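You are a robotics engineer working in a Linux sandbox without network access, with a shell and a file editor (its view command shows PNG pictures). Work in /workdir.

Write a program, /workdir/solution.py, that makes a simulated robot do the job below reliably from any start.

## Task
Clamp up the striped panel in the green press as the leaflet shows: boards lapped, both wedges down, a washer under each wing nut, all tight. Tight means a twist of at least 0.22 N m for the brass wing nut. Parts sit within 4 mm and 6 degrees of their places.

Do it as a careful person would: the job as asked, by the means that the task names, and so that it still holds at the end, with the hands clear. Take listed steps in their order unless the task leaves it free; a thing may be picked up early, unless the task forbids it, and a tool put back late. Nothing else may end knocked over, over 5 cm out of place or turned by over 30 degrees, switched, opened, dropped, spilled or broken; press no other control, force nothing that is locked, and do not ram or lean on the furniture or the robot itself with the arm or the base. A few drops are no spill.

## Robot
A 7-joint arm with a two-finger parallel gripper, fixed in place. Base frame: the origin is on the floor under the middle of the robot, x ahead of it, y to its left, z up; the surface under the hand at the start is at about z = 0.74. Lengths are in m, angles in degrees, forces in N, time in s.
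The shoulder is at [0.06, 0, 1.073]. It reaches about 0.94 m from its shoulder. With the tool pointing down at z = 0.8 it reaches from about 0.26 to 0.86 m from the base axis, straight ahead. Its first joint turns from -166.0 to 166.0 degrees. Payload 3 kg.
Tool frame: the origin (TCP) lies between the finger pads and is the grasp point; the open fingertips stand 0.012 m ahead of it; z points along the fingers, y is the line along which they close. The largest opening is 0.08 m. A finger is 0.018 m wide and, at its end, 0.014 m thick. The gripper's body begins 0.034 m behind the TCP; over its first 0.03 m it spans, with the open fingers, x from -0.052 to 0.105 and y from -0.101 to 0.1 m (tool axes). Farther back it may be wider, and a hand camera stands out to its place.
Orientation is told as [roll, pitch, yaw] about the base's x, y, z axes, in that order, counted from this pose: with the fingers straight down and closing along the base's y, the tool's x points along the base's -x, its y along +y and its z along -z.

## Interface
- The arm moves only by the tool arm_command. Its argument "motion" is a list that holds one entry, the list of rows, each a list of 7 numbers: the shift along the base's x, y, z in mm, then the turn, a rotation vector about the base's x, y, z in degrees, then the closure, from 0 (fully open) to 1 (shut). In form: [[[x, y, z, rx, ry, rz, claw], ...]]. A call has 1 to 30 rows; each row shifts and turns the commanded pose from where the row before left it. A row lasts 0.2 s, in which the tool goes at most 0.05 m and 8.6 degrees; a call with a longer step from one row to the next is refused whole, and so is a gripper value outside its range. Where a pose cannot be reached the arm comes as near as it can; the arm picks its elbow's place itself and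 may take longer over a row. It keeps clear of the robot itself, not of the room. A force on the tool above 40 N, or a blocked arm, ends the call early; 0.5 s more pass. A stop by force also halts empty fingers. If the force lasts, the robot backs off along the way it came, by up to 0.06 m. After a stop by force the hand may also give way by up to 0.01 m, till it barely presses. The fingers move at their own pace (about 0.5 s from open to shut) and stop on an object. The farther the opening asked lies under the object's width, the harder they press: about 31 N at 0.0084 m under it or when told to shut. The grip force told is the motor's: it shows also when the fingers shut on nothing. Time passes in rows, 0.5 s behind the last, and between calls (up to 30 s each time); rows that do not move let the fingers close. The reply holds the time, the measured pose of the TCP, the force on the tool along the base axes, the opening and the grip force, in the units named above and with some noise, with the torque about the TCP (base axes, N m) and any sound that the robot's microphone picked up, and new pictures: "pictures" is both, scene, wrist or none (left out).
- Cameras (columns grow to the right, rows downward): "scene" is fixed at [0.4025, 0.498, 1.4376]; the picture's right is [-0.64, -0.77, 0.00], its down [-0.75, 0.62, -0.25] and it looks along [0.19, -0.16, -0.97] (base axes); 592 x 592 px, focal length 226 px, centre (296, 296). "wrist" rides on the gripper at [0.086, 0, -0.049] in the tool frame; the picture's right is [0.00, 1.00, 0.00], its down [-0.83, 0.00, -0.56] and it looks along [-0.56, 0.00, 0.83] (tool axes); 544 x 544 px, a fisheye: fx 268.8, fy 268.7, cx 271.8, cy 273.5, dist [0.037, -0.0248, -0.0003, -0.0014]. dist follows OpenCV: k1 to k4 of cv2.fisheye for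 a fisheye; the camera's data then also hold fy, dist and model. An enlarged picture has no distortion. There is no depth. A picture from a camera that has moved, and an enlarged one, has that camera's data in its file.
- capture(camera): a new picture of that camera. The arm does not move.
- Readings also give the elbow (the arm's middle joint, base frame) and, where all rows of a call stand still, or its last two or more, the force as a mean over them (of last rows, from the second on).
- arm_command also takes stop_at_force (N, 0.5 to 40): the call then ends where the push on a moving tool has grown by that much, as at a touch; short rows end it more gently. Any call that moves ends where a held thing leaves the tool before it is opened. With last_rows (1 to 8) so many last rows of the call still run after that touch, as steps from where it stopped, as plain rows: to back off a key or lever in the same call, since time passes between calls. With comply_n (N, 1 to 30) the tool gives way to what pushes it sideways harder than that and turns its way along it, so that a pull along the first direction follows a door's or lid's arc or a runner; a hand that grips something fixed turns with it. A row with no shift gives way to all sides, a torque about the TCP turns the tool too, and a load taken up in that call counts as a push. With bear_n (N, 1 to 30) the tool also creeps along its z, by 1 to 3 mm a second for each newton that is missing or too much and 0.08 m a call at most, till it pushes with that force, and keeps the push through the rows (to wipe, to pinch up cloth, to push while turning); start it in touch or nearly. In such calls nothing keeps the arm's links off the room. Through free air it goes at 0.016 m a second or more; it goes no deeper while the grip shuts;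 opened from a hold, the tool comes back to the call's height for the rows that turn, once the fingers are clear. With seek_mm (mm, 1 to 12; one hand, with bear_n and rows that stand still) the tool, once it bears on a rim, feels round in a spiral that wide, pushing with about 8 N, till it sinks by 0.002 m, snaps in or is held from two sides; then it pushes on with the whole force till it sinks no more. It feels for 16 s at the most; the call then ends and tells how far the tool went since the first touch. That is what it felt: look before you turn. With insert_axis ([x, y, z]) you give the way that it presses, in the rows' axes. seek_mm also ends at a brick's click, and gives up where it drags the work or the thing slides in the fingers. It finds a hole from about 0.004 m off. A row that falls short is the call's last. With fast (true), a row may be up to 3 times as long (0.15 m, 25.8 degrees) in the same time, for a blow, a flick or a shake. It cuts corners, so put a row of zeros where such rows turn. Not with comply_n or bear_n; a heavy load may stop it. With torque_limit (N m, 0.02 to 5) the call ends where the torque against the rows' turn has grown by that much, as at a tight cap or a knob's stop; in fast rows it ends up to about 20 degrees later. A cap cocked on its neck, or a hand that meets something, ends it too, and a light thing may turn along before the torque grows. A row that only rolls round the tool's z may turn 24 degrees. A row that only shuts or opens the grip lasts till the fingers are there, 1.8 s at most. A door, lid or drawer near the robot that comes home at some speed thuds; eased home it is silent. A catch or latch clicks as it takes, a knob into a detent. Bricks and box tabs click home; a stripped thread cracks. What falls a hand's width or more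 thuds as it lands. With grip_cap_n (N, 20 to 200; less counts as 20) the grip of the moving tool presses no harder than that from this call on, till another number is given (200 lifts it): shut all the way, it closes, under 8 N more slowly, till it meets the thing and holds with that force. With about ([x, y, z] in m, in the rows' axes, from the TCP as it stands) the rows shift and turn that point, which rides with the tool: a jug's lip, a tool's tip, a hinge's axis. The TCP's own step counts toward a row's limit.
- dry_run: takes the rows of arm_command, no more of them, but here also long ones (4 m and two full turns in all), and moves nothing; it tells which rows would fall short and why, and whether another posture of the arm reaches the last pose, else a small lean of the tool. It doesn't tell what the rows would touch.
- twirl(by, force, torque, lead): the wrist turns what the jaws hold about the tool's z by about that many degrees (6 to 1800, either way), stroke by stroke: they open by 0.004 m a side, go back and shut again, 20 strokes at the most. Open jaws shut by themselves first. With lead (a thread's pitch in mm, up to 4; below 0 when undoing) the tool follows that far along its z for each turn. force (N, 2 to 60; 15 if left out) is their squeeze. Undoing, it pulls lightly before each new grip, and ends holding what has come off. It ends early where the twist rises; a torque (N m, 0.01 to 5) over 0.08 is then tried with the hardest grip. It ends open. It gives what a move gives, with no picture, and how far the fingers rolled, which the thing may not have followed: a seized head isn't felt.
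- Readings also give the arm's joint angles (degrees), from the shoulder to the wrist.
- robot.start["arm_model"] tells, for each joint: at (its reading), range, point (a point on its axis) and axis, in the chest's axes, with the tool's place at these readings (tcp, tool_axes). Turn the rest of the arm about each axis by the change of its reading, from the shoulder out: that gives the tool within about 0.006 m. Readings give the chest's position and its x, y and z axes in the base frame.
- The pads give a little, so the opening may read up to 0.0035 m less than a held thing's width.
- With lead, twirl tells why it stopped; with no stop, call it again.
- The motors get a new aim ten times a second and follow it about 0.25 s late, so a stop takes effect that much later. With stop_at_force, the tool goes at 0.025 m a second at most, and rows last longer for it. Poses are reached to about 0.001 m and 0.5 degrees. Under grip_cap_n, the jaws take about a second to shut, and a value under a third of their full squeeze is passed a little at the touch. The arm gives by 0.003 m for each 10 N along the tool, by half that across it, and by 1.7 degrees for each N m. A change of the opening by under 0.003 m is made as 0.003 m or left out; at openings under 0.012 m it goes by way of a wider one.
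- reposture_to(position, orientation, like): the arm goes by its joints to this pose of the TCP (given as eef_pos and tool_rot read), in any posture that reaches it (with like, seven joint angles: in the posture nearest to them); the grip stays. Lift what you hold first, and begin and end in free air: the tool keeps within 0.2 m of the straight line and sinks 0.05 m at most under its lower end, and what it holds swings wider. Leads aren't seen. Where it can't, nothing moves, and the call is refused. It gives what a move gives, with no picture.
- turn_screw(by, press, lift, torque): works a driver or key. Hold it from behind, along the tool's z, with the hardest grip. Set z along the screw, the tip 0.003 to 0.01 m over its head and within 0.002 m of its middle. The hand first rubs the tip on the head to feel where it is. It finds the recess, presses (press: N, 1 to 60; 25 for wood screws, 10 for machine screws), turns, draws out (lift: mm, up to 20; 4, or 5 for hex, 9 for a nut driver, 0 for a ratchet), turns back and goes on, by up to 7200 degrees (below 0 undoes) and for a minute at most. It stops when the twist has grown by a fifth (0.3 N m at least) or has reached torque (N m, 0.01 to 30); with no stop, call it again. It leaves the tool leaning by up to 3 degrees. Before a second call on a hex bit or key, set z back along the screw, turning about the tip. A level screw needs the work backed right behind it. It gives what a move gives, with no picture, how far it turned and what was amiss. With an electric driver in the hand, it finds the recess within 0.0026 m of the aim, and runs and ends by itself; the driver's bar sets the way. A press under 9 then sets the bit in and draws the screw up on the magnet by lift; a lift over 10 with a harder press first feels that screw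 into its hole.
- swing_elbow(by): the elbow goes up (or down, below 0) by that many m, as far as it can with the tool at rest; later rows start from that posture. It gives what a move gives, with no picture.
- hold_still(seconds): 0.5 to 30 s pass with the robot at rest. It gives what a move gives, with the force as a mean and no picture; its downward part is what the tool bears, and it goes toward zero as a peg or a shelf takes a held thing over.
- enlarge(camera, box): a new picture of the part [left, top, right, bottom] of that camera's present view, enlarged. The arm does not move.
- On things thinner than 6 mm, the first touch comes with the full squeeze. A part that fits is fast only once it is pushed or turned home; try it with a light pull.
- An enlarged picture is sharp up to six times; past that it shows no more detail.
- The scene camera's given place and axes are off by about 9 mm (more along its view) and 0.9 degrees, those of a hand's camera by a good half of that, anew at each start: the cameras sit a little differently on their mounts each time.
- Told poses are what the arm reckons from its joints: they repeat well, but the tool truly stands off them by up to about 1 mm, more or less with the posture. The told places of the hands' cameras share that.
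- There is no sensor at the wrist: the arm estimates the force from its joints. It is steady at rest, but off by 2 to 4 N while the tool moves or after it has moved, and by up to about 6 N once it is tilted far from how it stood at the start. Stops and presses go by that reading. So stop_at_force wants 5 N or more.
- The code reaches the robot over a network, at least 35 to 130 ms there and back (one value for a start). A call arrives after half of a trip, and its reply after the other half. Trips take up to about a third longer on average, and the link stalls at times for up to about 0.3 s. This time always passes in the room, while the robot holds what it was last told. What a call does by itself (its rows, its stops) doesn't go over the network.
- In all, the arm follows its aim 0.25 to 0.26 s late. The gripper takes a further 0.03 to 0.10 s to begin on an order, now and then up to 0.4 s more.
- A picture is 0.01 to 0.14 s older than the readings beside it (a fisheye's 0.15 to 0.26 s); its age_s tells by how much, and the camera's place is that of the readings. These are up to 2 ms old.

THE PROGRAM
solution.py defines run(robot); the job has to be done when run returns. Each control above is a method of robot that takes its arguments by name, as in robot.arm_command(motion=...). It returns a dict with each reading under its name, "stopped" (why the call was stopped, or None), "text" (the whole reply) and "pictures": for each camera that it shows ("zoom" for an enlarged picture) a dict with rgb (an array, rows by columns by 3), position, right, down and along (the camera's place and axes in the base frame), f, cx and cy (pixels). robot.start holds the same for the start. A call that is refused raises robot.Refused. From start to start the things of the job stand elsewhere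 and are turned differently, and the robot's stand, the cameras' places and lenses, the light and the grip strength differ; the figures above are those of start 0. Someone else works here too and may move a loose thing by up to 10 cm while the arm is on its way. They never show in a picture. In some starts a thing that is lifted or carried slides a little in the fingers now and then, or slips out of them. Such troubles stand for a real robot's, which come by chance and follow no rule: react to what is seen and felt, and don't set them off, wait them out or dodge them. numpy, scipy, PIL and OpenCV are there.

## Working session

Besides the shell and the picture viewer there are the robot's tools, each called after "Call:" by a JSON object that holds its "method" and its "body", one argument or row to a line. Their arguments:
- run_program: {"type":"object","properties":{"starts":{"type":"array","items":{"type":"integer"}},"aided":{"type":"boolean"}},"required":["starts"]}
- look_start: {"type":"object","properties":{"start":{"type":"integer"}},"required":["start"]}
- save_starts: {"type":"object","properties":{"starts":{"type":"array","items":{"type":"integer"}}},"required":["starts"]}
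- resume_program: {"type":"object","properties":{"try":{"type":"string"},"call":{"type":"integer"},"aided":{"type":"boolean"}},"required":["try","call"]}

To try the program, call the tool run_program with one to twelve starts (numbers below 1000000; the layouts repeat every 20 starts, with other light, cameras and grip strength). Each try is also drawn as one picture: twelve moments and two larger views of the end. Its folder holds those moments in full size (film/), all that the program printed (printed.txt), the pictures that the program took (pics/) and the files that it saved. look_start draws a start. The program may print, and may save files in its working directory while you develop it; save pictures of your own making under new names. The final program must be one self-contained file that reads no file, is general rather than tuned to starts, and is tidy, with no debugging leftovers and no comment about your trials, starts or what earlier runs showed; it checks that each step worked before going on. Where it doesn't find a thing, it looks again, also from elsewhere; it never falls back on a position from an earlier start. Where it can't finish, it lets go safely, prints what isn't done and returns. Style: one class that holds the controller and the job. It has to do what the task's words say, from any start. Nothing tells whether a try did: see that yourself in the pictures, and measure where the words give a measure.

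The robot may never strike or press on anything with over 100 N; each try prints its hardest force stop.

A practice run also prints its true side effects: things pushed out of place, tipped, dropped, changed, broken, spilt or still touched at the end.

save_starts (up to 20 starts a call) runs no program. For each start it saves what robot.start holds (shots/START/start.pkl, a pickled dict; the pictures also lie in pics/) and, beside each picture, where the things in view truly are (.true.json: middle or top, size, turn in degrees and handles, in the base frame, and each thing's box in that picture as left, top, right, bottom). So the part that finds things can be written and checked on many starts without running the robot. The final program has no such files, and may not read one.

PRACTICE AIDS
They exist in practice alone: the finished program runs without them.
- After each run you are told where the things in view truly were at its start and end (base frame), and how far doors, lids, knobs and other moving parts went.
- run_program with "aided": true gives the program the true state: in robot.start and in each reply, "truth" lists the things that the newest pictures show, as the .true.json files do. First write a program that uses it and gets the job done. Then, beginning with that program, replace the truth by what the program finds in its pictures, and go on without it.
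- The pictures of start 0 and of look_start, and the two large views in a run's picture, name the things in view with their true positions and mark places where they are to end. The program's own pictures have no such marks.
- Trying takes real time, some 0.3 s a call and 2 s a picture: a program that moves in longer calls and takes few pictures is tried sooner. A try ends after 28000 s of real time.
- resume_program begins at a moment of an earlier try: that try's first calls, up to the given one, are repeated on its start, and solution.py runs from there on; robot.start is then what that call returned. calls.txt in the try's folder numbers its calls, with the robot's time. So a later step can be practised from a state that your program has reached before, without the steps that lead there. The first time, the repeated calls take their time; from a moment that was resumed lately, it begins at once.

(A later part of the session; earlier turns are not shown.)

```bash
cd /workdir && cat src/e_arm.py src/c_motion.py
```

```text
# ---------------------------------------------------------------- the controller and the job

class PanelClamper:
    def __init__(self, robot):
        self.robot = robot
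        self.reading = robot.start
        self.claw = 0.0
        self.arm = {key: np.array(value, float) for key, value in robot.start["arm_model"].items()}
        self.arm["axis"] = unit(self.arm["axis"])
        self.arm["tool"] = pose(self.arm["tcp"],
                                Rotation.from_matrix(self.arm["tool_axes"].T).as_matrix())
        self.chest = pose(robot.start["chest position"], np.array(robot.start["chest axes"]).T)
        self.lens = robot.start["pictures"]["wrist"]
        self.told_mount = inverse(self.tool) @ camera_pose(self.lens)
        self.mount = self.told_mount
        self.press = None
        self.bench = None
        self.furniture = []
        self.placed = []
        self.loose = []
        self.wanted = None
        self.held = None
        self.failed_picks = []
        self.false_patches = []

    # ------------------------------------------------------------ moving

    @property
    def tool(self):
        tilt = Rotation.from_euler("xyz", self.reading["tool_rot"], degrees=True).as_matrix()
        return pose(self.reading["eef_pos"], tilt @ FINGERS_DOWN)

    @property
    def opening(self):
        return self.reading["gripper_width"]

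    def joints_for(self, target):
        return solve_joints(self.arm, inverse(self.chest) @ target)

    def command(self, rows, **options):
        """Runs rows of shifts (mm) and turns (degrees); tells whether all of them ran."""
        rows = [[*map(float, row), self.claw] for row in rows]
        for first in range(0, len(rows), 30):
            self.reading = self.robot.arm_command(motion=[rows[first:first + 30]], **options)
            if self.reading["stopped"] or "out of reach" in self.reading["text"]:
                return False
        return True

    def move(self, *targets, stride=40, rest=0, **options):
        """Goes straight from pose to pose, by stride mm a row, and rests for some rows."""
        rows, start = [], self.tool
        for target in targets:
            rows += rows_between(start, target, stride)
            start = target
        return self.command(rows + [STILL] * rest, **options)

    def settle(self, target):
        """Comes to a pose finely. The arm ignores steps under 1 mm, so it goes by way of a lift."""
        for _ in range(3):
            if np.linalg.norm(self.tool[:3, 3] - target[:3, 3]) < 0.25 * MM:
                return
            self.move(shifted(target, 3 * MM * UP))
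            self.move(target, rest=1)

    def set_opening(self, opening):
        self.claw = float(np.clip(1 - opening / FULL_OPENING, 0, 1))
        self.command([STILL] * 2)

    def carried(self, tool):
        """The hand and what it holds, were the tool at this pose."""
        load = [thing(self.held.kind, tool @ self.held.in_hand)] if self.held else []
        return hand_parts(tool, self.opening, "body") + load

    def leeway(self, tool):
        """How far the hand and its load are from tall things, and how far it is from the robot's body."""
        tall = [part for part in self.furniture if part.kind in ("wall", "leaflet")]
        gaps = [gap_between(*pair, 0.03) for pair in product(self.carried(tool), tall)]
        return np.array([min(gaps, default=0.03), min(np.linalg.norm(tool[:2, 3]), 0.39)])

    def route(self, target, short_cut):
        """Stops up in the air on the way to a pose; by the middle of the bench where a straight way is not clear."""
        ends = [shifted(end, UP * max(0.0, CRUISE_Z - min(map(lowest, self.carried(end)))))
                for end in (self.tool, target)]
        needed = np.minimum(*map(self.leeway, ends)) * (0.8, 0.97)
        if self.bench is None or short_cut and all((self.leeway(step) >= needed).all()
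                                                   for step in poses_between(*ends, 40)):
            return ends
        lane = np.clip(apply(inverse(self.bench), [end[:3, 3] for end in ends]), (-0.36, -0.07, 0), (0.36, -0.03, 1))
        return [ends[0], *(pose(place, end[:3, :3]) for place, end in zip(apply(self.bench, lane), ends)), ends[1]]

    def travel(self, target, rest=0):
        """Goes up, over everything on the bench, and down to a pose."""
        for short_cut in (True, False):
            if self.move(*self.route(target, short_cut), target, rest=rest):
                return
            if self.reading["stopped"]:
                raise Mishap(f"the arm was stopped on its way: {self.reading['stopped']}")
            self.lift_elbow(tolerance=0)
        raise OutOfReach("the arm did not reach its goal")

    def lift_elbow(self, tolerance=12):
        """The elbow wanders sideways over long moves; this brings it back over the arm."""
        joints = self.joints_for(self.tool)
        if joints is not None and abs(joints[4] - self.reading["joint angles"][4]) < tolerance:
            return
        place = self.tool[:2, 3] * np.clip(1, *np.array([0.4, 0.62]) / np.linalg.norm(self.tool[:2, 3]))
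        high = pose((*place, max(self.tool[2, 3], CRUISE_Z + 0.06)), tool_axes(lean_and_yaw(self.tool)[1]))
        joints = self.joints_for(high)
        self.move(*self.route(high, short_cut=True), high)
        if joints is not None and self.tool[2, 3] > CRUISE_Z:
            with suppress(self.robot.Refused):
                self.reading = self.robot.reposture_to(
                    position=high[:3, 3].tolist(), orientation=[0, 0, heading(-high[:3, 0])], like=joints.tolist())

    # ------------------------------------------------------------ looking

    def look(self, points):
        """An enlarged picture of the wrist camera that spans these points."""
        where = picture_pixels(self.lens, apply(inverse(self.tool @ self.mount), points))
        middle = np.clip((where.min(0) + where.max(0)) / 2, 90, 454)
        half = np.clip((where.max(0) - where.min(0)) / 2, 45, None)
        box = np.clip([*(middle - half), *(middle + half)], 40, 504).astype(int).tolist()
        picture = self.robot.enlarge(camera="wrist", box=box)["pictures"]["zoom"]
        tool = camera_pose(picture) @ inverse(self.told_mount)
        return make_view(picture, tool, self.mount, self.opening)

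    def bring_camera(self, eye, yaw, pitches=(0, -10, -20)):
        """Brings the camera to a place, or as near to it as the arm reaches."""
        middle = 0.42 * unit((eye if self.bench is None else self.bench[:3, 3])[:2])
        inward = unit(np.r_[middle - eye[:2], 0])
        for shortfall in np.arange(0, 0.25, 0.02):
            for pitch in pitches:
                axes = tool_axes(yaw, pitch)
                target = pose(eye + shortfall * inward - axes @ self.mount[:3, 3], axes)
                if (self.leeway(target) > (0.025, 0.33)).all() and self.joints_for(target) is not None:
                    self.travel(target, rest=2)
                    return
        raise OutOfReach("a viewpoint is out of reach")

    def look_round(self, centre, points, yaw, offsets, pitches=(0, -10, -20)):
        """Pictures of points from several places, given as offsets (ahead, left, up) from a centre."""
        views = []
        for offset in offsets:
            self.bring_camera(centre + turn(UP, yaw) @ offset, yaw, pitches)
            views.append(self.look(points))
        return views

    def find_press(self):
        """Finds the press, and from it and the fingers how the camera truly sits on the hand."""
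        rough = green_base(self.robot.start["pictures"].values(), (0, 0), 0.9)
        for azimuth in (0, 45, -45, 90, -90):
            if rough is not None:
                break
            self.bring_camera(turn(UP, azimuth) @ (0.35, 0, 0) + (BENCH_Z + 0.38) * UP, azimuth, (20, 0))
            rough = green_base(self.robot.capture(camera="wrist")["pictures"].values(), (0, 0), 0.9)
        if rough is None:
            raise Mishap("the green press was not found")
        centre, yaw = rough[:3, 3], heading(rough[:3, 1])
        frame = apply(rough, block((-185, 185), (-125, 125), (0, 60)) * MM)
        views = self.look_round(centre, frame, yaw, [(-0.06, 0, 0.34)], (20, 10, 0))
        self.lift_elbow()
        closer = green_base(self.robot.capture(camera="wrist")["pictures"].values(), centre[:2], 0.3)
        rough = rough if closer is None else closer
        views += self.look_round(centre, frame, yaw, [(-0.15, 0.12, 0.28), (-0.15, -0.12, 0.28)])
        views += self.look_round(centre, frame, yaw + 90, [(-0.19, 0, 0.26)])
        self.travel(pose(apply(rough, (0, -0.04, 0.055)), tool_axes(yaw)), rest=2)
        views.append(self.look(apply(self.tool, block((0, 9), (-65, 65), (0, 60)) * MM)))
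        self.press, self.mount = calibrate(rough, views, self.mount)
        if self.press.support < 0.6:
            raise Mishap("the press does not look as it should")
        self.bench = pose((*self.press.pose[:2, 3], BENCH_Z), turn(UP, self.facing - 90))
        self.furniture = [thing("wall", self.bench @ pose(rotation=spin) @ pose((BENCH_HALF_LENGTH, 0, 0)))
                          for spin in spins(UP, (0, 180))]

    @property
    def facing(self):
        """The heading across the press, away from the robot."""
        away = heading(self.press.pose[:3, 3])
        return away + wrapped(heading(self.press.pose[:3, 1]) - away, 180)

    def shift_press(self, seen):
        """Moves the press, and what is in it, along the bench to where it was seen."""
        change = inverse(self.press.pose) @ seen.pose
        self.press.pose = self.press.pose @ pose(change[:3, 3] * (1, 1, 0), turn(UP, heading(change[:3, 0])))
        for part in self.placed:
            part.pose = self.press.pose @ part.seat

    def follow_press(self, view, others=(), reach=2.5, doubt=spread((1, 1, 0.25), (0.02, 0.02, 0.15))):
        """Corrects the press's place by a view, which also makes up for the arm's error in this posture."""
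        seen = thing("press", self.press.pose)
        fit(seen, [view], [*self.placed, *others], reach=reach, doubt=doubt, play=EXACT)
        if seen.support > 0.3:
            self.shift_press(seen)
        return seen.support > 0.3

    def find_press_again(self):
        centre = self.press.pose[:3, 3]
        frame = apply(self.press.pose, block((-230, 230), (-170, 170), (0, 60)) * MM)
        view, = self.look_round(centre, frame, self.facing, [(-0.12, 0, 0.32)])
        wide = dict(reach=6, doubt=spread((8, 8, 0.25), (0.02, 0.02, 2)))
        if not self.follow_press(view, **wide):
            guesses = [thing("press", self.press.pose @ pose(rotation=spin))
                       for spin in spins(UP, range(-30, 31, 2))]
            self.shift_press(search(guesses, [view], lattice((110, 110, 0), 5), 5, others=())[0])
            self.follow_press(view, **wide)


# ---------------------------------------------------------------- paths

CRUISE_Z = BENCH_Z + 0.11
APPROACH = 0.045
RELEASE_SLACK = 0.003
SIDESTEP = np.array([5, 3, 8]) * MM
STILL = np.zeros(6)


class Mishap(Exception):
    """A step did not go as planned."""


class OutOfReach(Mishap):
    """The arm cannot come to a pose."""


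def lean_and_yaw(frame):
    """A tool pose as a lean from the vertical, then a yaw that the wrist reaches without wrapping."""
    lean = rotation_between(-UP, frame[:3, 2])
    middle = heading(frame[:3, 3]) + 45
    yaw = middle + wrapped(heading(-lean.T @ frame[:3, 0]) - middle)
    return turn(UP, -yaw) @ Rotation.from_matrix(lean).as_rotvec(degrees=True), yaw


def poses_between(start, end, stride):
    """The poses of a straight move, a row apart. A last row of 3 mm lands the arm within about 0.2 mm."""
    (lean, yaw), (end_lean, end_yaw) = lean_and_yaw(start), lean_and_yaw(end)
    shift = end[:3, 3] - start[:3, 3]
    length = np.linalg.norm(shift) / MM
    angle = abs(end_yaw - yaw) + np.linalg.norm(end_lean - lean)
    if length < 0.05 and angle < 0.05:
        return [start]
    tail = 3 / length if length > 6 and stride > 3 else 0
    rows = int(np.ceil(max(length * (1 - tail) / stride, angle / 8)))
    shares = np.unique([*np.linspace(0, 1 - tail, rows + 1), 1])
    axes = [turn(UP, yaw + (end_yaw - yaw) * share) @ turn(lean + (end_lean - lean) * share, 1)
            for share in np.minimum(shares / (1 - tail), 1)]
    return [pose(start[:3, 3] + shift * share, rotation) for share, rotation in zip(shares, axes)]


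def rows_between(start, end, stride):
    way = poses_between(start, end, stride)
    return [np.r_[(after - before)[:3, 3] / MM,
                  Rotation.from_matrix(after[:3, :3] @ before[:3, :3].T).as_rotvec(degrees=True)]
            for before, after in zip(way, way[1:])]


def along_tool(tool, length):
    return shifted(tool, tool[:3, 2] * length)


def hand_gap(tool, opening, obstacles, most=6 * MM):
    """How far the hand is from the bench and the obstacles, up to a most."""
    hand = hand_parts(tool, opening, "body")
    most = min(most, *(lowest(part) - BENCH_Z for part in hand))
    for part, obstacle in product(hand, obstacles):
        if most > 0:
            most = gap_between(part, obstacle, most)
    return most


# ---------------------------------------------------------------- grips and places

NUT_GRIP = 10.5 * MM
NUT_FLATS = 22.5


def grips(centre, width, yaws, pitches=(0,), shifts=(0,), backs=(0,), sides=(0,), cost=0.0, exact=True):
    """Tool poses in a part's axes (mm). Only an exact grip will do to put the part into the press.

    Shifts go along the part, the first being the best; backs and sides move the pads off the centre.
    """
    return [SimpleNamespace(
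        pose=pose((centre + shift * tool_axes(yaw)[:, 0]) * MM, tool_axes(yaw, pitch))
        @ pose((side * MM, 0, -back * MM)), width=width * MM, exact=exact, pitch=pitch,
        cost=cost + abs(pitch) / 30 + abs(shift - shifts[0]) / 25 + (back + abs(side)) / 3)
        for yaw, pitch, shift, back, side in product(yaws, pitches, shifts, backs, sides)]


def board_grips(middle, width):
    centre, yaws = (middle, 0, 14.2), (90, -90)
    return (grips(centre, width, yaws, shifts=(8, -6, 25, 40))
            + grips(centre, width, yaws, (0, -15), (0, -25, 25, -45, 45, -65, 65), exact=False))


GRIPS = {
    "caul": grips((0, 0, 12), 22, (0, 180), shifts=(42, 30, 55, 70), backs=(0, 2))
    + grips((0, 0, 12), 22, (0, 180), [20], shifts=(30, 25, 20, 15, 10), backs=(0, 2), cost=0.5)
    + grips((0, 0, 10), 22, (0, 180), shifts=(0, *range(-130, 131, 20)), backs=(0, 3), exact=False),
    "first board": board_grips(-3.1, 29.8),
    "lapped board": board_grips(-3.1, 29.8),
    "last board": board_grips(0, 36),
    "wedge": [grip for width, yaws in ((25.2, (90, -90)), (22, (0, 180))) for grip in
              grips((0, 0, 19), width, yaws, (0, -15, 15), backs=(0, 4, 8))
              + grips((0, 0, 12), width, yaws, range(-135, 136, 5), backs=(3, 7, 10), exact=False)],
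    "washer": grips((0, 0, 10.8), 24, range(0, 360, 15)),
    "nut": grips(UP * NUT_GRIP / MM, 19.1, (-NUT_FLATS, 180 - NUT_FLATS), backs=(0, 2))
    + grips(UP * NUT_GRIP / MM, 19.1, (NUT_FLATS, 180 + NUT_FLATS, 0, 180), backs=(0, 2), cost=0.3)
    + grips((0, 0, 4), 19.1, (0, 180), range(-45, 46, 15), backs=(3, 6), cost=1, exact=False)
    + grips((0, 0, 10), 40.2, (90, -90), range(-165, 166, 3), backs=(6, 9), sides=(0, -6, 6), exact=False),
}


def order(kind, x, y, z, turns=(0, 180), most_drop=20, walnut=False):
    """A place in the press (mm), the ways that a part may be turned there and how far it may slide in."""
    return SimpleNamespace(kind=kind, walnut=walnut, most_drop=most_drop * MM,
                           seats=[pose(np.array([x, y, z]) * MM, turn(UP, angle)) for angle in turns])


PANEL = [("first board", True), ("lapped board", False), ("lapped board", True),
         ("lapped board", False), ("lapped board", True), ("last board", False)]
FIRST_BOARD_X, BOARD_PITCH, BOARD_GAP = -83.2, 30, 0.7
WEDGE_DOWN = 64.7
THREAD_PITCH = 1.25 * MM
NUT_GAP = 0.4 * MM
NUT_TORQUES = (0.25, 0.45)
STROKE_END = -45
RIGHTS_ITSELF = {"nut": 39, "wedge": 8}
SEARCH_ROUNDS = [((0.33, -0.33), 0.34), ((0.4, 0, -0.4), 0.28), ((0.5, 0.2, -0.2, -0.5), 0.24)]
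ATTEMPTS = 6


def sits_at(part, goal):
    """Whether a part lies level and in line within 3 mm of a goal."""
    off = inverse(goal) @ part.pose
    in_line = part.kind == "washer" or abs(wrapped(heading(off[:3, 0]), 180)) < 4
    return np.linalg.norm(off[:3, 3]) < 3 * MM and angle_between(off[:3, 2], UP) < 4 and in_line
```

```bash
cd /workdir && cat src/f_stock.py; awk '/== call 928/{f=1} f' runs/029_start34/out.txt | cut -c1-190 | head -150
```

```text
    # ------------------------------------------------------------ taking stock

    @property
    def fixed(self):
        return [self.press, *self.placed]

    @property
    def mats(self):
        return [part for part in self.furniture if part.kind == "mat"]

    def locate_leaflet(self):
        near = self.bench @ pose((0, 0.2, 0), turn(UP, 90))
        span = apply(near, block((-70, 150), (-330, 330), (0, 260)) * MM)
        view, = self.look_round(near[:3, 3], span, heading(near[:3, 0]), [(-0.3, 0, 0.44)], (-10, -20))
        self.furniture += filter(None, [find_leaflet(view, near)])

    def survey(self, frame, height):
        """Three pictures from high above a stretch of the bench."""
        centre = frame[:3, 3]
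        offsets = [(-0.08, 0, height + 0.03), (-0.11, 0.15, height), (-0.11, -0.15, height)]
        rim = centre + lathe([(280, 0)]) * MM
        views = self.look_round(centre, rim, heading(centre), offsets, (10, 0, -10, -20))
        self.lift_elbow()
        return views

    def examine(self, name, rough):
        """Looks closely at a patch; the part of that family which lies there, or None."""
        group, centre = FAMILIES[name], rough[:3, 3]
        half, yaw = max(length for length, _ in group.sizes) / 2, heading(centre)
        if half > 50:
            yaw += wrapped(heading(rough[:3, 0]) - yaw, 180)
        back = 0.09 + 1.3 * half * MM
        offsets = [(-back, 0.085, 0.165), (-0.7 * half * MM, 0, 0.19 + 0.3 * half * MM), (-back, -0.085, 0.165)]
        span = apply(rough, block((-half - 20, half + 20), (-35, 35), (-15, 25)) * MM)
        views = self.look_round(centre, span, yaw, offsets)
        others = self.fixed + self.loose
        for view in views:
            mark_foreground(view, group.material, centre, others)
        levels = {round(height_under(centre + offset, self.mats + self.fixed), 3)
                  for offset in lattice((20, 20, 0), 20)}
        if name == "washer":
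            levels.add(WASHER_BAR_Z)
        part = identify(group, rough, sorted(levels), views, others)
        if part.support < group.least_support or any(gap_between(part, other) < -4 * MM for other in others):
            return None
        part.walnut = name == "board" and is_walnut(part, views)
        return self.tell_board(part, views, others) if name == "board" else part

    def tell_board(self, board, views, others):
        """Tells which of the boards of its wood this one is, and which way round it lies."""
        variants = [thing("lapped board", board.pose @ pose(rotation=spin)) for spin in spins(UP, (0, 180))]
        for variant in variants:
            fit(variant, views, others, reach=3)
        lapped, kind = best_supported(variants), "lapped board"
        if board.walnut:
            known = any(other.kind == "first board" for other in others)
            if self.weigh_ends(lapped, views, others, sides=[-1]) < 0.1 - 0.4 * known:
                kind = "first board"
        elif has_plain_top(lapped, views, others):
            kind = "last board"
            if self.weigh_ends(lapped, views, others, sides=[-1, 1]) < 0:
                lapped.pose = lapped.pose @ pose(rotation=turn(UP, 180))
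        board = thing(kind, lapped.pose, walnut=board.walnut)
        fit(board, views, others, reach=2)
        return board

    def weigh_ends(self, board, views, others, sides):
        """The evidence for an overhang on a board's -x side; looks at its ends till that is clear."""
        def weigh(view):
            return sum(-side * overhang_evidence(board, view, side) for side in sides)

        evidence = sum(map(weigh, views))
        outward = board.pose[:3, 1] * np.sign(board.pose[:2, 1] @ board.pose[:2, 3])
        for ahead, left in ((outward, 0), (-outward, 0.04), (-outward, -0.04)):
            if abs(evidence) < 1.3:
                end = board.pose[:3, 3] - 0.08 * ahead
                with suppress(OutOfReach):
                    view, = self.look_round(end, end + lattice((20, 20, 0), 20), heading(ahead), [(-0.12, left, 0.165)])
                    mark_foreground(view, "wood", end, others)
                    evidence += weigh(view)
        return evidence

    def missing(self, name):
        group = FAMILIES[name]
        return group.count - sum(part.kind in group.kinds for part in self.loose + self.placed)

    def take_stock(self, wanted=None, places=(0.33, -0.33), height=0.34):
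        """Finds the loose parts that are not yet known, from above these places beside the press.

        Patches that came to nothing before are only tried again for the wanted family.
        """
        frames = [self.bench @ pose((right, -0.03, MAT_Z - BENCH_Z)) for right in places]
        surveys = [(frame, self.survey(frame, height)) for frame in frames]
        leaflets = [part for part in self.furniture if part.kind == "leaflet"]
        for frame, views in surveys * (not self.mats):
            for view in views:
                mark_foreground(view, "wood", frame[:3, 3], self.fixed)
            self.furniture.append(find_mat(views, frame))
        for name, group in FAMILIES.items():
            found = []
            for frame, views in surveys * (self.missing(name) > 0):
                for view in views:
                    mark_foreground(view, group.material, frame[:3, 3], self.fixed + self.loose + leaflets)
                found += patches(views, frame[:3, 3], 0.3, BENCH_Z + group.height * MM, group.sizes)
            tries = 6 if name == wanted else 3
            for patch in sorted(found, key=lambda patch: -self.promise(name, patch)):
                if tries and self.missing(name) > 0 and self.promise(name, patch) > (-1 if name == wanted else 0):
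                    part = self.examine(name, patch.pose)
                    if part:
                        self.loose.append(part)
                    else:
                        self.false_patches.append((name, patch))
                        tries -= 1

    def promise(self, name, patch):
        """How likely a patch is to be a part of that family which is not yet known."""
        right, away, _ = apply(inverse(self.bench), patch.pose[:3, 3])
        if (abs(right) > BENCH_HALF_LENGTH - 0.03 or not -0.225 < away < 0.3
                or any(distance(part, patch) < 0.02 for part in self.loose)):
            return -np.inf
        corner = SHAPES["mat"].points.max(0)[:2]
        off_mats = min(np.linalg.norm(np.maximum(np.abs(inverse(mat.pose) @ patch.pose)[:2, 3] - corner, 0))
                       for mat in self.mats)
        in_vain = sum(old_name == name and distance(old, patch) < 0.015 for old_name, old in self.false_patches)
        return patch.score - min(2.5 * off_mats, 0.4) - 0.6 * np.sqrt(in_vain)

    def parts_for(self, place):
        """The loose parts that would fit a place. Where none is known, looks again, also from elsewhere."""
        name = family_of(place.kind)
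        for round_number, (places, height) in enumerate([*SEARCH_ROUNDS, (None, None)]):
            parts = [part for part in self.loose if (part.kind, part.walnut) == (place.kind, place.walnut)]
            if parts or places is None:
                return parts
            if round_number or self.missing(name) <= 0:
                self.loose = [part for part in self.loose if family_of(part.kind) != name]
            self.take_stock(name, places, height)

    def find_again(self, part):
        """Looks for a part where it was last known; if it has gone, takes stock."""
        name = family_of(part.kind)
        along = part.pose[:3, np.ptp(part.shape.points, axis=0).argmax()]
        level = height_under(part.pose[:3, 3], self.mats + self.fixed)
        found = self.examine(name, pose((*part.pose[:2, 3], level + 0.01), turn(UP, heading(along))))
        if found:
            self.loose.append(found)
        else:
            self.take_stock(name)
== call 928 t=1294 cpu=53 real=3166 nut
  plan nut [ 400.42 -183.34  -13.37] [-0.  -0.2 -0.8] none cpu 0.0
  plan nut [ 400.42 -183.34  -13.37] [-0.  -0.2 -0.8] grip [ 0.  0. 16.] [180.   0. -90.] slack 5.0 drop 0.0 risk 0.0 cost 2.9 to [296.15  38.92  -6.58] [-0.1 -0.   0.2] cpu 0.5
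  [933] again [ 0.26 -0.02 -0.11] rot 0.2 sup 0.88
  [941] in hand [0.25 0.01 0.53] [ 0.06  0.93 -0.02] sup [0.71 0.73 0.73 0.73 0.73 0.74] open 39.2 
[950] nut22 nut  [296.57  39.55  -6.03] [  -0.4   -0.1 -179.2] sup 0.82  cpu 0.7 
  plan nut [296.57  39.55  -6.03] [  -0.4   -0.1 -179.2] grip [ 0.   0.  10.5] [180.    0.  157.5] slack 5.0 drop 0.0 risk 0.0 cost 0.1 to [-132.   -56.    63.1] [  0.   0. -75.] cpu 0.0
  [953] again [ 0.26 -0.11 -0.08] rot 0.4 sup 0.83
     press moved [ 0.43 -0.03] sup 0.95
     press moved [-0.03  0.08] sup 0.97
  [964] in hand [-0.33 -0.07 -0.38] [0.01 0.99 0.11] sup [0.77 0.75 0.75 0.76 0.76 0.77] open 17.2 
    [972] insert  [-131.81  -56.25   72.96] [179.8   1.5  82.6] [-0.2 -2.1  2.1] Tz 0.20 open 17.2
    [976] nut gap 6.10 yaw off 0 sup 0.77 0.81 washer z 48.76
    [983] nut gap 5.32 yaw off 0 sup 0.74 0.77 washer z 48.81
    [990] nut gap 4.73 yaw off 0 sup 0.73 0.82 washer z 48.77
    [997] nut gap 4.12 yaw off 0 sup 0.74 0.82 washer z 48.88
    [1004] nut gap 3.48 yaw off 0 sup 0.71 0.83 washer z 48.92
    [1011] nut gap 3.00 yaw off 0 sup 0.73 0.88 washer z 48.82
    [1018] nut gap 2.16 yaw off 0 sup 0.72 0.84 washer z 49.08
    [1025] nut gap 1.73 yaw off 0 sup 0.74 0.90 washer z 48.47
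    [1032] nut gap 0.94 yaw off 0 sup 0.73 0.85 washer z 48.90
    [1039] nut gap 0.37 yaw off 0 sup 0.73 0.81 washer z 49.01
== call 1039 t=1453 cpu=58 real=3678 nut
    [1045] nut gap -0.03 yaw off 0 sup 0.78 0.86 washer z 48.08
   [1050] arm_command stopped: stopped in row 9: the torque grew by the amount asked; the commanded p [0.5386, 0.0765, 0.8261] [-1.7, -0.6, 2.1] [-0.19, 0.05, 0.17] 0.0172
    [1051] twist False [132.48  56.64  65.6 ] [-179.9   -0.1 -135.1] [-2.1 -3.   1.1] Tz 0.18 open 17.2
    [1054] nut gap 0.10 yaw off -0 sup 0.82 0.82 washer z 47.46
   [1059] arm_command stopped: stopped in row 11: the torque grew by the amount asked; the commanded  [0.5379, 0.0765, 0.8262] [0.2, 1.5, 1.3] [-0.26, 0.14, 0.12] 0.0172
   [1060] arm_command stopped: stopped in row 15: the torque grew by the amount asked; the commanded  [0.5383, 0.0765, 0.8261] [-1.0, -0.5, 0.5] [0.02, 0.02, 0.21] 0.0172
   [1061] arm_command stopped: stopped in row 2: the torque grew by the amount asked; the commanded p [0.5383, 0.0766, 0.8261] [-1.2, -1.0, 0.2] [0.12, -0.01, 0.1] 0.0172
   [1062] arm_command stopped: stopped in row 2: the torque grew by the amount asked; the commanded p [0.5384, 0.0766, 0.8261] [-1.0, 0.0, 0.7] [0.0, 0.01, 0.03] 0.0172
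   [1063] arm_command stopped: stopped in row 3: the torque grew by the amount asked; the commanded p [0.5386, 0.0768, 0.8261] [-2.1, 0.7, -1.0] [0.03, -0.28, 0.2] 0.0176
   [1064] arm_command stopped: stopped in row 2: the torque grew by the amount asked; the commanded p [0.5386, 0.0768, 0.8261] [-2.1, 1.2, -1.7] [-0.08, -0.19, 0.16] 0.0176
   [1065] arm_command stopped: stopped in row 2: the torque grew by the amount asked; the commanded p [0.5387, 0.0769, 0.8261] [-0.2, 0.4, 0.5] [-0.19, -0.17, 0.13] 0.0176
   [1066] arm_command stopped: stopped in row 2: the torque grew by the amount asked; the commanded p [0.5388, 0.0769, 0.8261] [0.5, 0.9, 2.0] [-0.11, -0.01, 0.17] 0.0176
   [1067] arm_command stopped: stopped in row 2: the torque grew by the amount asked; the commanded p [0.5388, 0.0769, 0.8261] [-2.5, 1.3, 0.7] [-0.23, -0.46, 0.09] 0.0176
   [1068] arm_command stopped: stopped in row 2: the torque grew by the amount asked; the commanded p [0.5388, 0.0769, 0.8261] [-0.4, 1.1, -0.1] [-0.23, -0.18, 0.03] 0.0176
   [1069] arm_command stopped: stopped in row 2: the torque grew by the amount asked; the commanded p [0.539, 0.077, 0.8261] [-1.8, -0.1, -0.5] [0.03, -0.06, 0.23] 0.0176
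   [1070] arm_command stopped: stopped in row 2: the torque grew by the amount asked; the commanded p [0.5389, 0.077, 0.8261] [-1.3, -1.2, -1.0] [0.02, -0.17, 0.25] 0.0176
   [1071] arm_command stopped: stopped in row 2: the torque grew by the amount asked; the commanded p [0.5389, 0.0769, 0.8261] [-0.6, -0.7, 0.2] [-0.03, -0.15, 0.19] 0.0176
   [1072] arm_command stopped: stopped in row 2: the torque grew by the amount asked; the commanded p [0.539, 0.077, 0.8261] [-0.2, -0.1, 0.8] [-0.14, 0.06, 0.22] 0.0176
   [1073] arm_command stopped: stopped in row 2: the torque grew by the amount asked; the commanded p [0.5392, 0.0771, 0.8258] [0.2, 2.2, 1.2] [-0.11, 0.01, 0.2] 0.0176
   [1074] arm_command stopped: stopped in row 2: the torque grew by the amount asked; the commanded p [0.5392, 0.0771, 0.8258] [0.0, -0.4, 1.6] [0.0, 0.01, 0.19] 0.0176
   [1075] arm_command stopped: stopped in row 2: the torque grew by the amount asked; the commanded p [0.5393, 0.0771, 0.8258] [-0.1, 0.3, 1.1] [-0.13, -0.08, 0.16] 0.0176
   [1076] arm_command stopped: stopped in row 2: the torque grew by the amount asked; the commanded p [0.5395, 0.0772, 0.8258] [0.4, 1.5, 1.5] [-0.29, 0.01, 0.07] 0.0176
   [1077] arm_command stopped: stopped in row 2: the torque grew by the amount asked; the commanded p [0.5396, 0.0772, 0.8257] [-0.5, 0.5, 1.0] [-0.22, 0.0, 0.29] 0.0176
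    [1078] twist True [131.53  57.78  65.49] [179.9   0.4 -60.9] [-0.2  0.9  1.1] Tz 0.35 open 17.2
    [1081] nut gap -0.48 yaw off 6 sup 0.70 0.90 washer z 47.63
    [1087] nut gap -0.29 yaw off 1 sup 0.77 0.88 washer z 48.92
    [1092] twist False [132.29 -55.75  65.83] [-179.9   -0.  -135.2] [-1.8 -2.8  1. ] Tz 0.23 open 17.2
    [1095] nut gap 0.21 yaw off -0 sup 0.81 0.82 washer z 47.75
   [1100] arm_command stopped: stopped in row 3: the torque grew by the amount asked; the commanded p [0.4266, 0.061, 0.8267] [-0.8, 1.1, 0.7] [-0.2, 0.02, 0.19] 0.0172
    [1102] twist False [132.23 -56.14  66.13] [ 180.     0.2 -134.5] [-1.  -0.1 -0.6] Tz 0.13 open 17.2
    [1105] nut gap -0.25 yaw off 0 sup 0.81 0.85 washer z 47.74
   [1110] arm_command stopped: stopped in row 3: the torque grew by the amount asked; the commanded p [0.4264, 0.0607, 0.8266] [-0.5, 0.2, 0.9] [-0.15, 0.0, 0.13] 0.0172
   [1111] arm_command stopped: stopped in row 2: the torque grew by the amount asked; the commanded p [0.4264, 0.0608, 0.8266] [-1.3, 1.6, -0.6] [-0.28, -0.11, 0.02] 0.0172
   [1112] arm_command stopped: stopped in row 3: the torque grew by the amount asked; the commanded p [0.4264, 0.0608, 0.8266] [-0.2, -0.1, 0.1] [-0.15, 0.06, 0.09] 0.0172
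   [1113] arm_command stopped: stopped in row 2: the torque grew by the amount asked; the commanded p [0.4264, 0.0608, 0.8266] [-2.5, 1.0, -0.6] [-0.22, -0.28, 0.09] 0.0172
   [1114] arm_command stopped: stopped in row 2: the torque grew by the amount asked; the commanded p [0.4265, 0.0607, 0.8266] [-0.3, 1.4, 0.5] [-0.21, 0.0, 0.09] 0.0172
   [1115] arm_command stopped: stopped in row 2: the torque grew by the amount asked; the commanded p [0.4265, 0.0607, 0.8266] [-0.4, 0.2, 0.9] [-0.16, -0.07, 0.26] 0.0172
    [1116] twist True [131.98 -56.51  66.43] [179.9  -0.   24.2] [-1.1  0.2  0.9] Tz 0.23 open 17.2
    [1119] nut gap -0.05 yaw off 1 sup 0.80 0.96 washer z 47.80
    [1123] nut gap -0.61 yaw off 0 sup 0.78 0.93 washer z 48.74
   [1128] arm_command stopped: stopped in row 3: the torque grew by the amount asked; the commanded p [0.5011, 0.3378, 0.8255] [-2.0, -2.3, 0.8] [0.24, -0.25, 0.07] 0.0172
   [1129] arm_command stopped: stopped in row 2: the torque grew by the amount asked; the commanded p [0.5009, 0.3378, 0.8255] [-1.3, 2.7, 1.4] [-0.34, -0.13, 0.24] 0.0172
   [1130] arm_command stopped: stopped in row 2: the torque grew by the amount asked; the commanded p [0.501, 0.3378, 0.8255] [-0.6, 1.5, 0.4] [-0.34, 0.08, 0.08] 0.0172
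   [1131] arm_command stopped: stopped in row 2: the torque grew by the amount asked; the commanded p [0.5009, 0.3378, 0.8255] [0.1, -0.6, -0.2] [-0.1, -0.11, 0.05] 0.0172
   [1132] arm_command stopped: stopped in row 2: the torque grew by the amount asked; the commanded p [0.5007, 0.3379, 0.8255] [-1.8, -0.7, 1.3] [-0.02, -0.07, 0.22] 0.0172
   [1133] arm_command stopped: stopped in row 2: the torque grew by the amount asked; the commanded p [0.5007, 0.3379, 0.8255] [-1.1, -1.0, 2.6] [-0.15, 0.0, 0.02] 0.0172
   [1134] arm_command stopped: stopped in row 3: the torque grew by the amount asked; the commanded p [0.5007, 0.338, 0.8255] [-0.8, -1.2, 1.1] [-0.21, -0.04, 0.25] 0.0172
   [1135] arm_command stopped: stopped in row 2: the torque grew by the amount asked; the commanded p [0.5006, 0.338, 0.8255] [0.3, -0.8, 1.3] [-0.26, 0.08, 0.24] 0.0172
   [1136] arm_command stopped: stopped in row 3: the torque grew by the amount asked; the commanded p [0.5007, 0.338, 0.8255] [0.0, 0.2, 0.0] [-0.16, -0.02, 0.22] 0.018
   [1137] arm_command stopped: stopped in row 2: the torque grew by the amount asked; the commanded p [0.5006, 0.3381, 0.8255] [-1.4, 0.3, -2.1] [-0.07, -0.02, 0.22] 0.0176
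   [1138] arm_command stopped: stopped in row 2: the torque grew by the amount asked; the commanded p [0.5006, 0.3381, 0.8255] [-2.1, 0.0, -0.6] [-0.14, -0.18, 0.19] 0.0176
   [1139] arm_command stopped: stopped in row 2: the torque grew by the amount asked; the commanded p [0.5006, 0.3382, 0.8255] [-1.3, 1.3, -0.2] [-0.08, 0.03, 0.24] 0.0176
   [1140] arm_command stopped: stopped in row 2: the torque grew by the amount asked; the commanded p [0.5005, 0.3382, 0.8256] [-0.7, 0.4, -1.3] [-0.28, 0.15, 0.18] 0.0176
   [1141] arm_command stopped: stopped in row 2: the torque grew by the amount asked; the commanded p [0.5005, 0.3383, 0.8256] [-2.2, 0.2, 0.3] [-0.08, -0.15, 0.18] 0.0176
   [1142] arm_command stopped: stopped in row 2: the torque grew by the amount asked; the commanded p [0.5004, 0.3384, 0.8256] [-2.2, -0.7, 1.3] [-0.21, 0.0, 0.23] 0.0176
   [1143] arm_command stopped: stopped in row 2: the torque grew by the amount asked; the commanded p [0.5004, 0.3384, 0.8256] [-2.8, 0.5, 1.1] [-0.18, -0.19, 0.17] 0.0176
   [1144] arm_command stopped: stopped in row 2: the torque grew by the amount asked; the commanded p [0.5003, 0.3385, 0.8256] [-2.0, 0.7, 2.1] [-0.28, 0.03, 0.22] 0.0176
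   [1145] arm_command stopped: stopped in row 2: the torque grew by the amount asked; the commanded p [0.5003, 0.3385, 0.8256] [-1.4, 0.9, -0.5] [-0.06, -0.08, 0.22] 0.0176
   [1146] arm_command stopped: stopped in row 2: the torque grew by the amount asked; the commanded p [0.5002, 0.3386, 0.8256] [-3.5, -0.7, 0.4] [0.12, -0.19, 0.28] 0.0176
    [1147] twist True [-132.81   55.49   65.23] [179.9   0.1  41.1] [-2.2  1.   0.2] Tz 0.30 open 17.6
    [1150] nut gap -0.26 yaw off 8 sup 0.76 0.92 washer z 48.48
    [1154] nut gap 0.05 yaw off -0 sup 0.83 0.89 washer z 49.19
   [1159] arm_command stopped: stopped in row 29: the torque grew by the amount asked; the commanded  [0.39, 0.3221, 0.8262] [0.5, 1.0, -0.8] [-0.26, 0.14, 0.14] 0.0172
   [1160] arm_command stopped: stopped in row 3: the torque grew by the amount asked; the commanded p [0.39, 0.3221, 0.8262] [0.2, 1.1, 1.0] [-0.16, -0.06, 0.07] 0.0172
   [1161] arm_command stopped: stopped in row 7: the torque grew by the amount asked; the commanded p [0.3899, 0.3222, 0.8261] [-2.0, 0.7, 0.3] [-0.26, -0.23, 0.08] 0.0172
   [1162] arm_command stopped: stopped in row 5: the torque grew by the amount asked; the commanded p [0.3899, 0.3222, 0.8261] [-0.9, 0.6, 1.5] [-0.11, -0.11, 0.01] 0.0172
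   [1163] arm_command stopped: stopped in row 3: the torque grew by the amount asked; the commanded p [0.3899, 0.3223, 0.8261] [-0.5, 0.5, 1.7] [-0.03, 0.02, 0.07] 0.0172
   [1164] arm_command stopped: stopped in row 3: the torque grew by the amount asked; the commanded p [0.3899, 0.3223, 0.8261] [-1.3, 1.0, 1.5] [-0.17, -0.15, 0.07] 0.0172
   [1165] arm_command stopped: stopped in row 4: the torque grew by the amount asked; the commanded p [0.39, 0.3224, 0.826] [0.1, 0.8, 1.3] [-0.17, -0.05, -0.08] 0.0172
   [1166] arm_command stopped: stopped in row 5: the torque grew by the amount asked; the commanded p [0.39, 0.3224, 0.826] [-0.4, -1.5, 1.1] [0.06, -0.03, 0.16] 0.0172
   [1167] arm_command stopped: stopped in row 2: the torque grew by the amount asked; the commanded p [0.3901, 0.3224, 0.826] [-0.2, 0.5, 0.9] [-0.18, 0.03, 0.05] 0.0172
   [1168] arm_command stopped: stopped in row 3: the torque grew by the amount asked; the commanded p [0.39, 0.3224, 0.826] [0.2, 0.6, 1.5] [-0.31, 0.05, 0.03] 0.0172
    [1170] twist False [-132.25  -55.89   65.66] [ 179.9    0.  -103.1] [-2.1 -0.7  1.4] Tz 0.19 open 17.2
    [1173] nut gap -0.72 yaw off 2 sup 0.73 0.92 washer z 48.82
   [1178] arm_command stopped: stopped in row 2: the torque grew by the amount asked; the commanded p [0.3901, 0.3222, 0.8255] [-1.6, -0.2, 1.0] [-0.15, -0.09, 0.04] 0.0172
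   [1179] arm_command stopped: stopped in row 3: the torque grew by the amount asked; the commanded p [0.39, 0.3222, 0.8255] [-1.3, 0.3, 0.7] [-0.2, -0.05, -0.03] 0.0172
   [1180] arm_command stopped: stopped in row 3: the torque grew by the amount asked; the commanded p [0.3901, 0.3222, 0.8255] [-0.1, 0.1, 0.6] [-0.1, 0.05, 0.04] 0.0172
   [1181] arm_command stopped: stopped in row 2: the torque grew by the amount asked; the commanded p [0.3903, 0.3222, 0.8255] [1.2, -0.7, 2.1] [-0.31, 0.18, 0.12] 0.0172
   [1182] arm_command stopped: stopped in row 2: the torque grew by the amount asked; the commanded p [0.3904, 0.3221, 0.8255] [0.3, -1.0, 0.7] [-0.12, 0.07, 0.33] 0.0172
    [1183] twist True [-131.9   -55.54   65.26] [-180.    -0.2   65.7] [ 0.5 -1.6  1.7] Tz 0.27 open 17.2
    [1186] nut gap 0.65 yaw off 0 sup 0.78 0.89 washer z 47.74
    [1190] nut gap -0.87 yaw off 0 sup 0.75 0.87 washer z 48.12
   [1195] arm_command stopped: stopped in row 6: the torque grew by the amount asked; the commanded p [0.5376, 0.076, 0.8261] [-0.5, -2.0, 1.3] [0.02, 0.04, 0.4] 0.0184
   [1196] arm_command stopped: stopped in row 2: the torque grew by the amount asked; the commanded p [0.5376, 0.076, 0.8261] [0.7, -0.4, -0.3] [-0.1, 0.08, 0.36] 0.0184
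   [1197] arm_command stopped: stopped in row 2: the torque grew by the amount asked; the commanded p [0.5376, 0.076, 0.8261] [0.3, -0.5, 0.7] [-0.21, 0.07, 0.23] 0.018
   [1198] arm_command stopped: stopped in row 2: the torque grew by the amount asked; the commanded p [0.5376, 0.076, 0.8261] [-0.3, -0.5, -0.2] [-0.16, 0.03, 0.21] 0.018
   [1199] arm_command stopped: stopped in row 2: the torque grew by the amount asked; the commanded p [0.5376, 0.076, 0.8261] [0.3, -0.3, -0.9] [-0.16, 0.07, 0.21] 0.0184
   [1200] arm_command stopped: stopped in row 2: the torque grew by the amount asked; the commanded p [0.5376, 0.076, 0.8261] [0.1, -1.7, 1.0] [-0.11, 0.03, 0.3] 0.0184
   [1201] arm_command stopped: stopped in row 2: the torque grew by the amount asked; the commanded p [0.5376, 0.076, 0.8261] [-1.8, -0.9, 0.7] [0.09, -0.11, 0.37] 0.0184
   [1202] arm_command stopped: stopped in row 2: the torque grew by the amount asked; the commanded p [0.5376, 0.076, 0.8261] [-0.8, -1.2, 0.5] [0.25, -0.06, 0.3] 0.018
   [1203] arm_command stopped: stopped in row 2: the torque grew by the amount asked; the commanded p [0.5376, 0.076, 0.8261] [-1.0, -0.5, 0.0] [-0.15, -0.05, 0.29] 0.018
   [1204] arm_command stopped: stopped in row 2: the torque grew by the amount asked; the commanded p [0.5376, 0.076, 0.8261] [-0.8, -0.4, -0.6] [0.01, -0.03, 0.38] 0.0184
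   [1205] arm_command stopped: stopped in row 2: the torque grew by the amount asked; the commanded p [0.5376, 0.076, 0.8261] [0.1, 0.9, -0.4] [-0.15, 0.03, 0.34] 0.018
   [1206] arm_command stopped: stopped in row 2: the torque grew by the amount asked; the commanded p [0.5376, 0.076, 0.8261] [0.9, 0.1, -0.3] [-0.1, 0.26, 0.28] 0.018
   [1207] arm_command stopped: stopped in row 2: the torque grew by the amount asked; the commanded p [0.5376, 0.076, 0.8261] [-0.1, 0.2, 0.8] [0.02, 0.13, 0.33] 0.018
   [1208] arm_command stopped: stopped in row 2: the torque grew by the amount asked; the commanded p [0.5376, 0.076, 0.8261] [-0.8, 1.2, 0.2] [-0.12, -0.04, 0.16] 0.018
   [1209] arm_command stopped: stopped in row 2: the torque grew by the amount asked; the commanded p [0.5376, 0.076, 0.8261] [-0.3, 1.7, 1.0] [-0.17, 0.04, 0.2] 0.0184
   [1210] arm_command stopped: stopped in row 2: the torque grew by the amount asked; the commanded p [0.5376, 0.076, 0.8261] [-0.5, 0.7, 2.0] [-0.16, 0.05, 0.15] 0.018
   [1211] arm_command stopped: stopped in row 2: the torque grew by the amount asked; the commanded p [0.5376, 0.076, 0.8261] [-0.7, 1.1, -0.3] [-0.32, 0.03, 0.27] 0.0184
   [1212] arm_command stopped: stopped in row 2: the torque grew by the amount asked; the commanded p [0.5376, 0.076, 0.8261] [-1.1, 1.0, 0.9] [-0.33, -0.18, 0.2] 0.018
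   [1213] arm_command stopped: stopped in row 2: the torque grew by the amount asked; the commanded p [0.5375, 0.076, 0.8261] [-0.1, 0.7, 0.9] [-0.13, 0.13, 0.27] 0.0184
   [1214] arm_command stopped: stopped in row 2: the torque grew by the amount asked; the commanded p [0.5376, 0.076, 0.8261] [-0.3, 0.2, 0.9] [-0.05, -0.05, 0.16] 0.018
   [1215] arm_command stopped: stopped in row 2: the torque grew by the amount asked; the commanded p [0.5376, 0.076, 0.8261] [-1.5, 0.5, 0.0] [-0.15, -0.13, 0.23] 0.018
   [1216] arm_command stopped: stopped in row 2: the torque grew by the amount asked; the commanded p [0.5376, 0.076, 0.8261] [-1.7, 1.6, 1.3] [-0.14, -0.18, 0.29] 0.018
   [1217] arm_command stopped: stopped in row 2: the torque grew by the amount asked; the commanded p [0.5376, 0.076, 0.8261] [-1.9, 2.3, 0.5] [-0.2, -0.37, 0.18] 0.018
   [1218] arm_command stopped: stopped in row 2: the torque grew by the amount asked; the commanded p [0.5375, 0.076, 0.8261] [-3.4, 0.8, 0.4] [0.02, -0.46, 0.31] 0.0184
   [1219] arm_command stopped: stopped in row 2: the torque grew by the amount asked; the commanded p [0.5376, 0.076, 0.8261] [-2.6, 0.9, 1.1] [-0.21, -0.38, 0.24] 0.018
   [1220] arm_command stopped: stopped in row 2: the torque grew by the amount asked; the commanded p [0.5376, 0.076, 0.8262] [-1.2, 0.2, -0.1] [-0.16, -0.28, 0.18] 0.018
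   [1221] arm_command stopped: stopped in row 2: the torque grew by the amount asked; the commanded p [0.5375, 0.076, 0.8262] [-1.9, -0.1, -0.7] [0.0, -0.16, 0.26] 0.0184
   [1222] arm_command stopped: stopped in row 2: the torque grew by the amount asked; the commanded p [0.5375, 0.076, 0.8262] [-1.4, -1.0, 0.2] [0.08, -0.06, 0.24] 0.0184
   [1223] arm_command stopped: stopped in row 2: the torque grew by the amount asked; the commanded p [0.5375, 0.076, 0.8262] [-1.7, 0.0, 1.7] [-0.06, -0.11, 0.35] 0.0184
   [1224] arm_command stopped: stopped in row 2: the torque grew by the amount asked; the commanded p [0.5375, 0.076, 0.8262] [-1.1, 0.0, 2.9] [-0.16, -0.03, 0.19] 0.0184
    [1224] twist False [132.42  55.54  66.  ] [179.9  -0.1 -71.3] [-1.1  0.   2.9] Tz 0.19 open 18.4
    [1227] nut gap -0.65 yaw off 13 sup 0.65 0.81 washer z 48.53
   [1232] arm_command stopped: stopped in row 2: the torque grew by the amount asked; the commanded p [0.5383, 0.0762, 0.8266] [-0.6, -0.7, 0.4] [0.28, 0.06, 0.29] 0.0172
   [1233] arm_command stopped: stopped in row 2: the torque grew by the amount asked; the commanded p [0.5383, 0.0762, 0.8266] [-0.8, 0.1, 1.0] [-0.02, 0.0, 0.44] 0.0172
   [1234] arm_command stopped: stopped in row 2: the torque grew by the amount asked; the commanded p [0.5383, 0.0762, 0.8266] [-1.5, 0.3, 3.0] [-0.08, -0.1, 0.19] 0.0172
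   [1235] arm_command stopped: stopped in row 4: the torque grew by the amount asked; the commanded p [0.5378, 0.0762, 0.8268] [-1.5, 0.0, -0.4] [-0.06, -0.07, 0.27] 0.018
   [1236] arm_command stopped: stopped in row 2: the torque grew by the amount asked; the commanded p [0.5375, 0.076, 0.827] [-1.0, 0.1, -0.1] [-0.2, 0.08, 0.21] 0.018
   [1237] arm_command stopped: stopped in row 2: the torque grew by the amount asked; the commanded p [0.5376, 0.076, 0.8272] [-0.5, 0.8, -0.7] [-0.09, 0.13, 0.33] 0.018
   [1238] arm_command stopped: stopped in row 2: the torque grew by the amount asked; the commanded p [0.5376, 0.0759, 0.8272] [0.1, 0.5, -0.5] [0.01, 0.08, 0.16] 0.018
   [1239] arm_command stopped: stopped in row 2: the torque grew by the amount asked; the commanded p [0.5375, 0.0759, 0.8272] [0.1, 0.1, 0.0] [-0.17, 0.08, 0.21] 0.018
   [1240] arm_command stopped: stopped in row 2: the torque grew by the amount asked; the commanded p [0.5375, 0.0759, 0.8272] [-1.3, 0.3, 0.4] [-0.21, -0.13, 0.22] 0.018
   [1241] arm_command stopped: stopped in row 2: the torque grew by the amount asked; the commanded p [0.5375, 0.0758, 0.8272] [0.1, 0.4, -0.2] [-0.15, 0.05, 0.34] 0.018
   [1242] arm_command stopped: stopped in row 2: the torque grew by the amount asked; the commanded p [0.5375, 0.0758, 0.8272] [-0.6, 0.3, 0.4] [-0.05, -0.02, 0.27] 0.018
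   [1243] arm_command stopped: stopped in row 2: the torque grew by the amount asked; the commanded p [0.5375, 0.0758, 0.8272] [0.4, -0.6, 0.3] [0.15, 0.06, 0.34] 0.018
   [1244] arm_command stopped: stopped in row 2: the torque grew by the amount asked; the commanded p [0.5375, 0.0758, 0.8273] [0.1, -0.7, 0.3] [0.15, 0.05, 0.23] 0.0176
```

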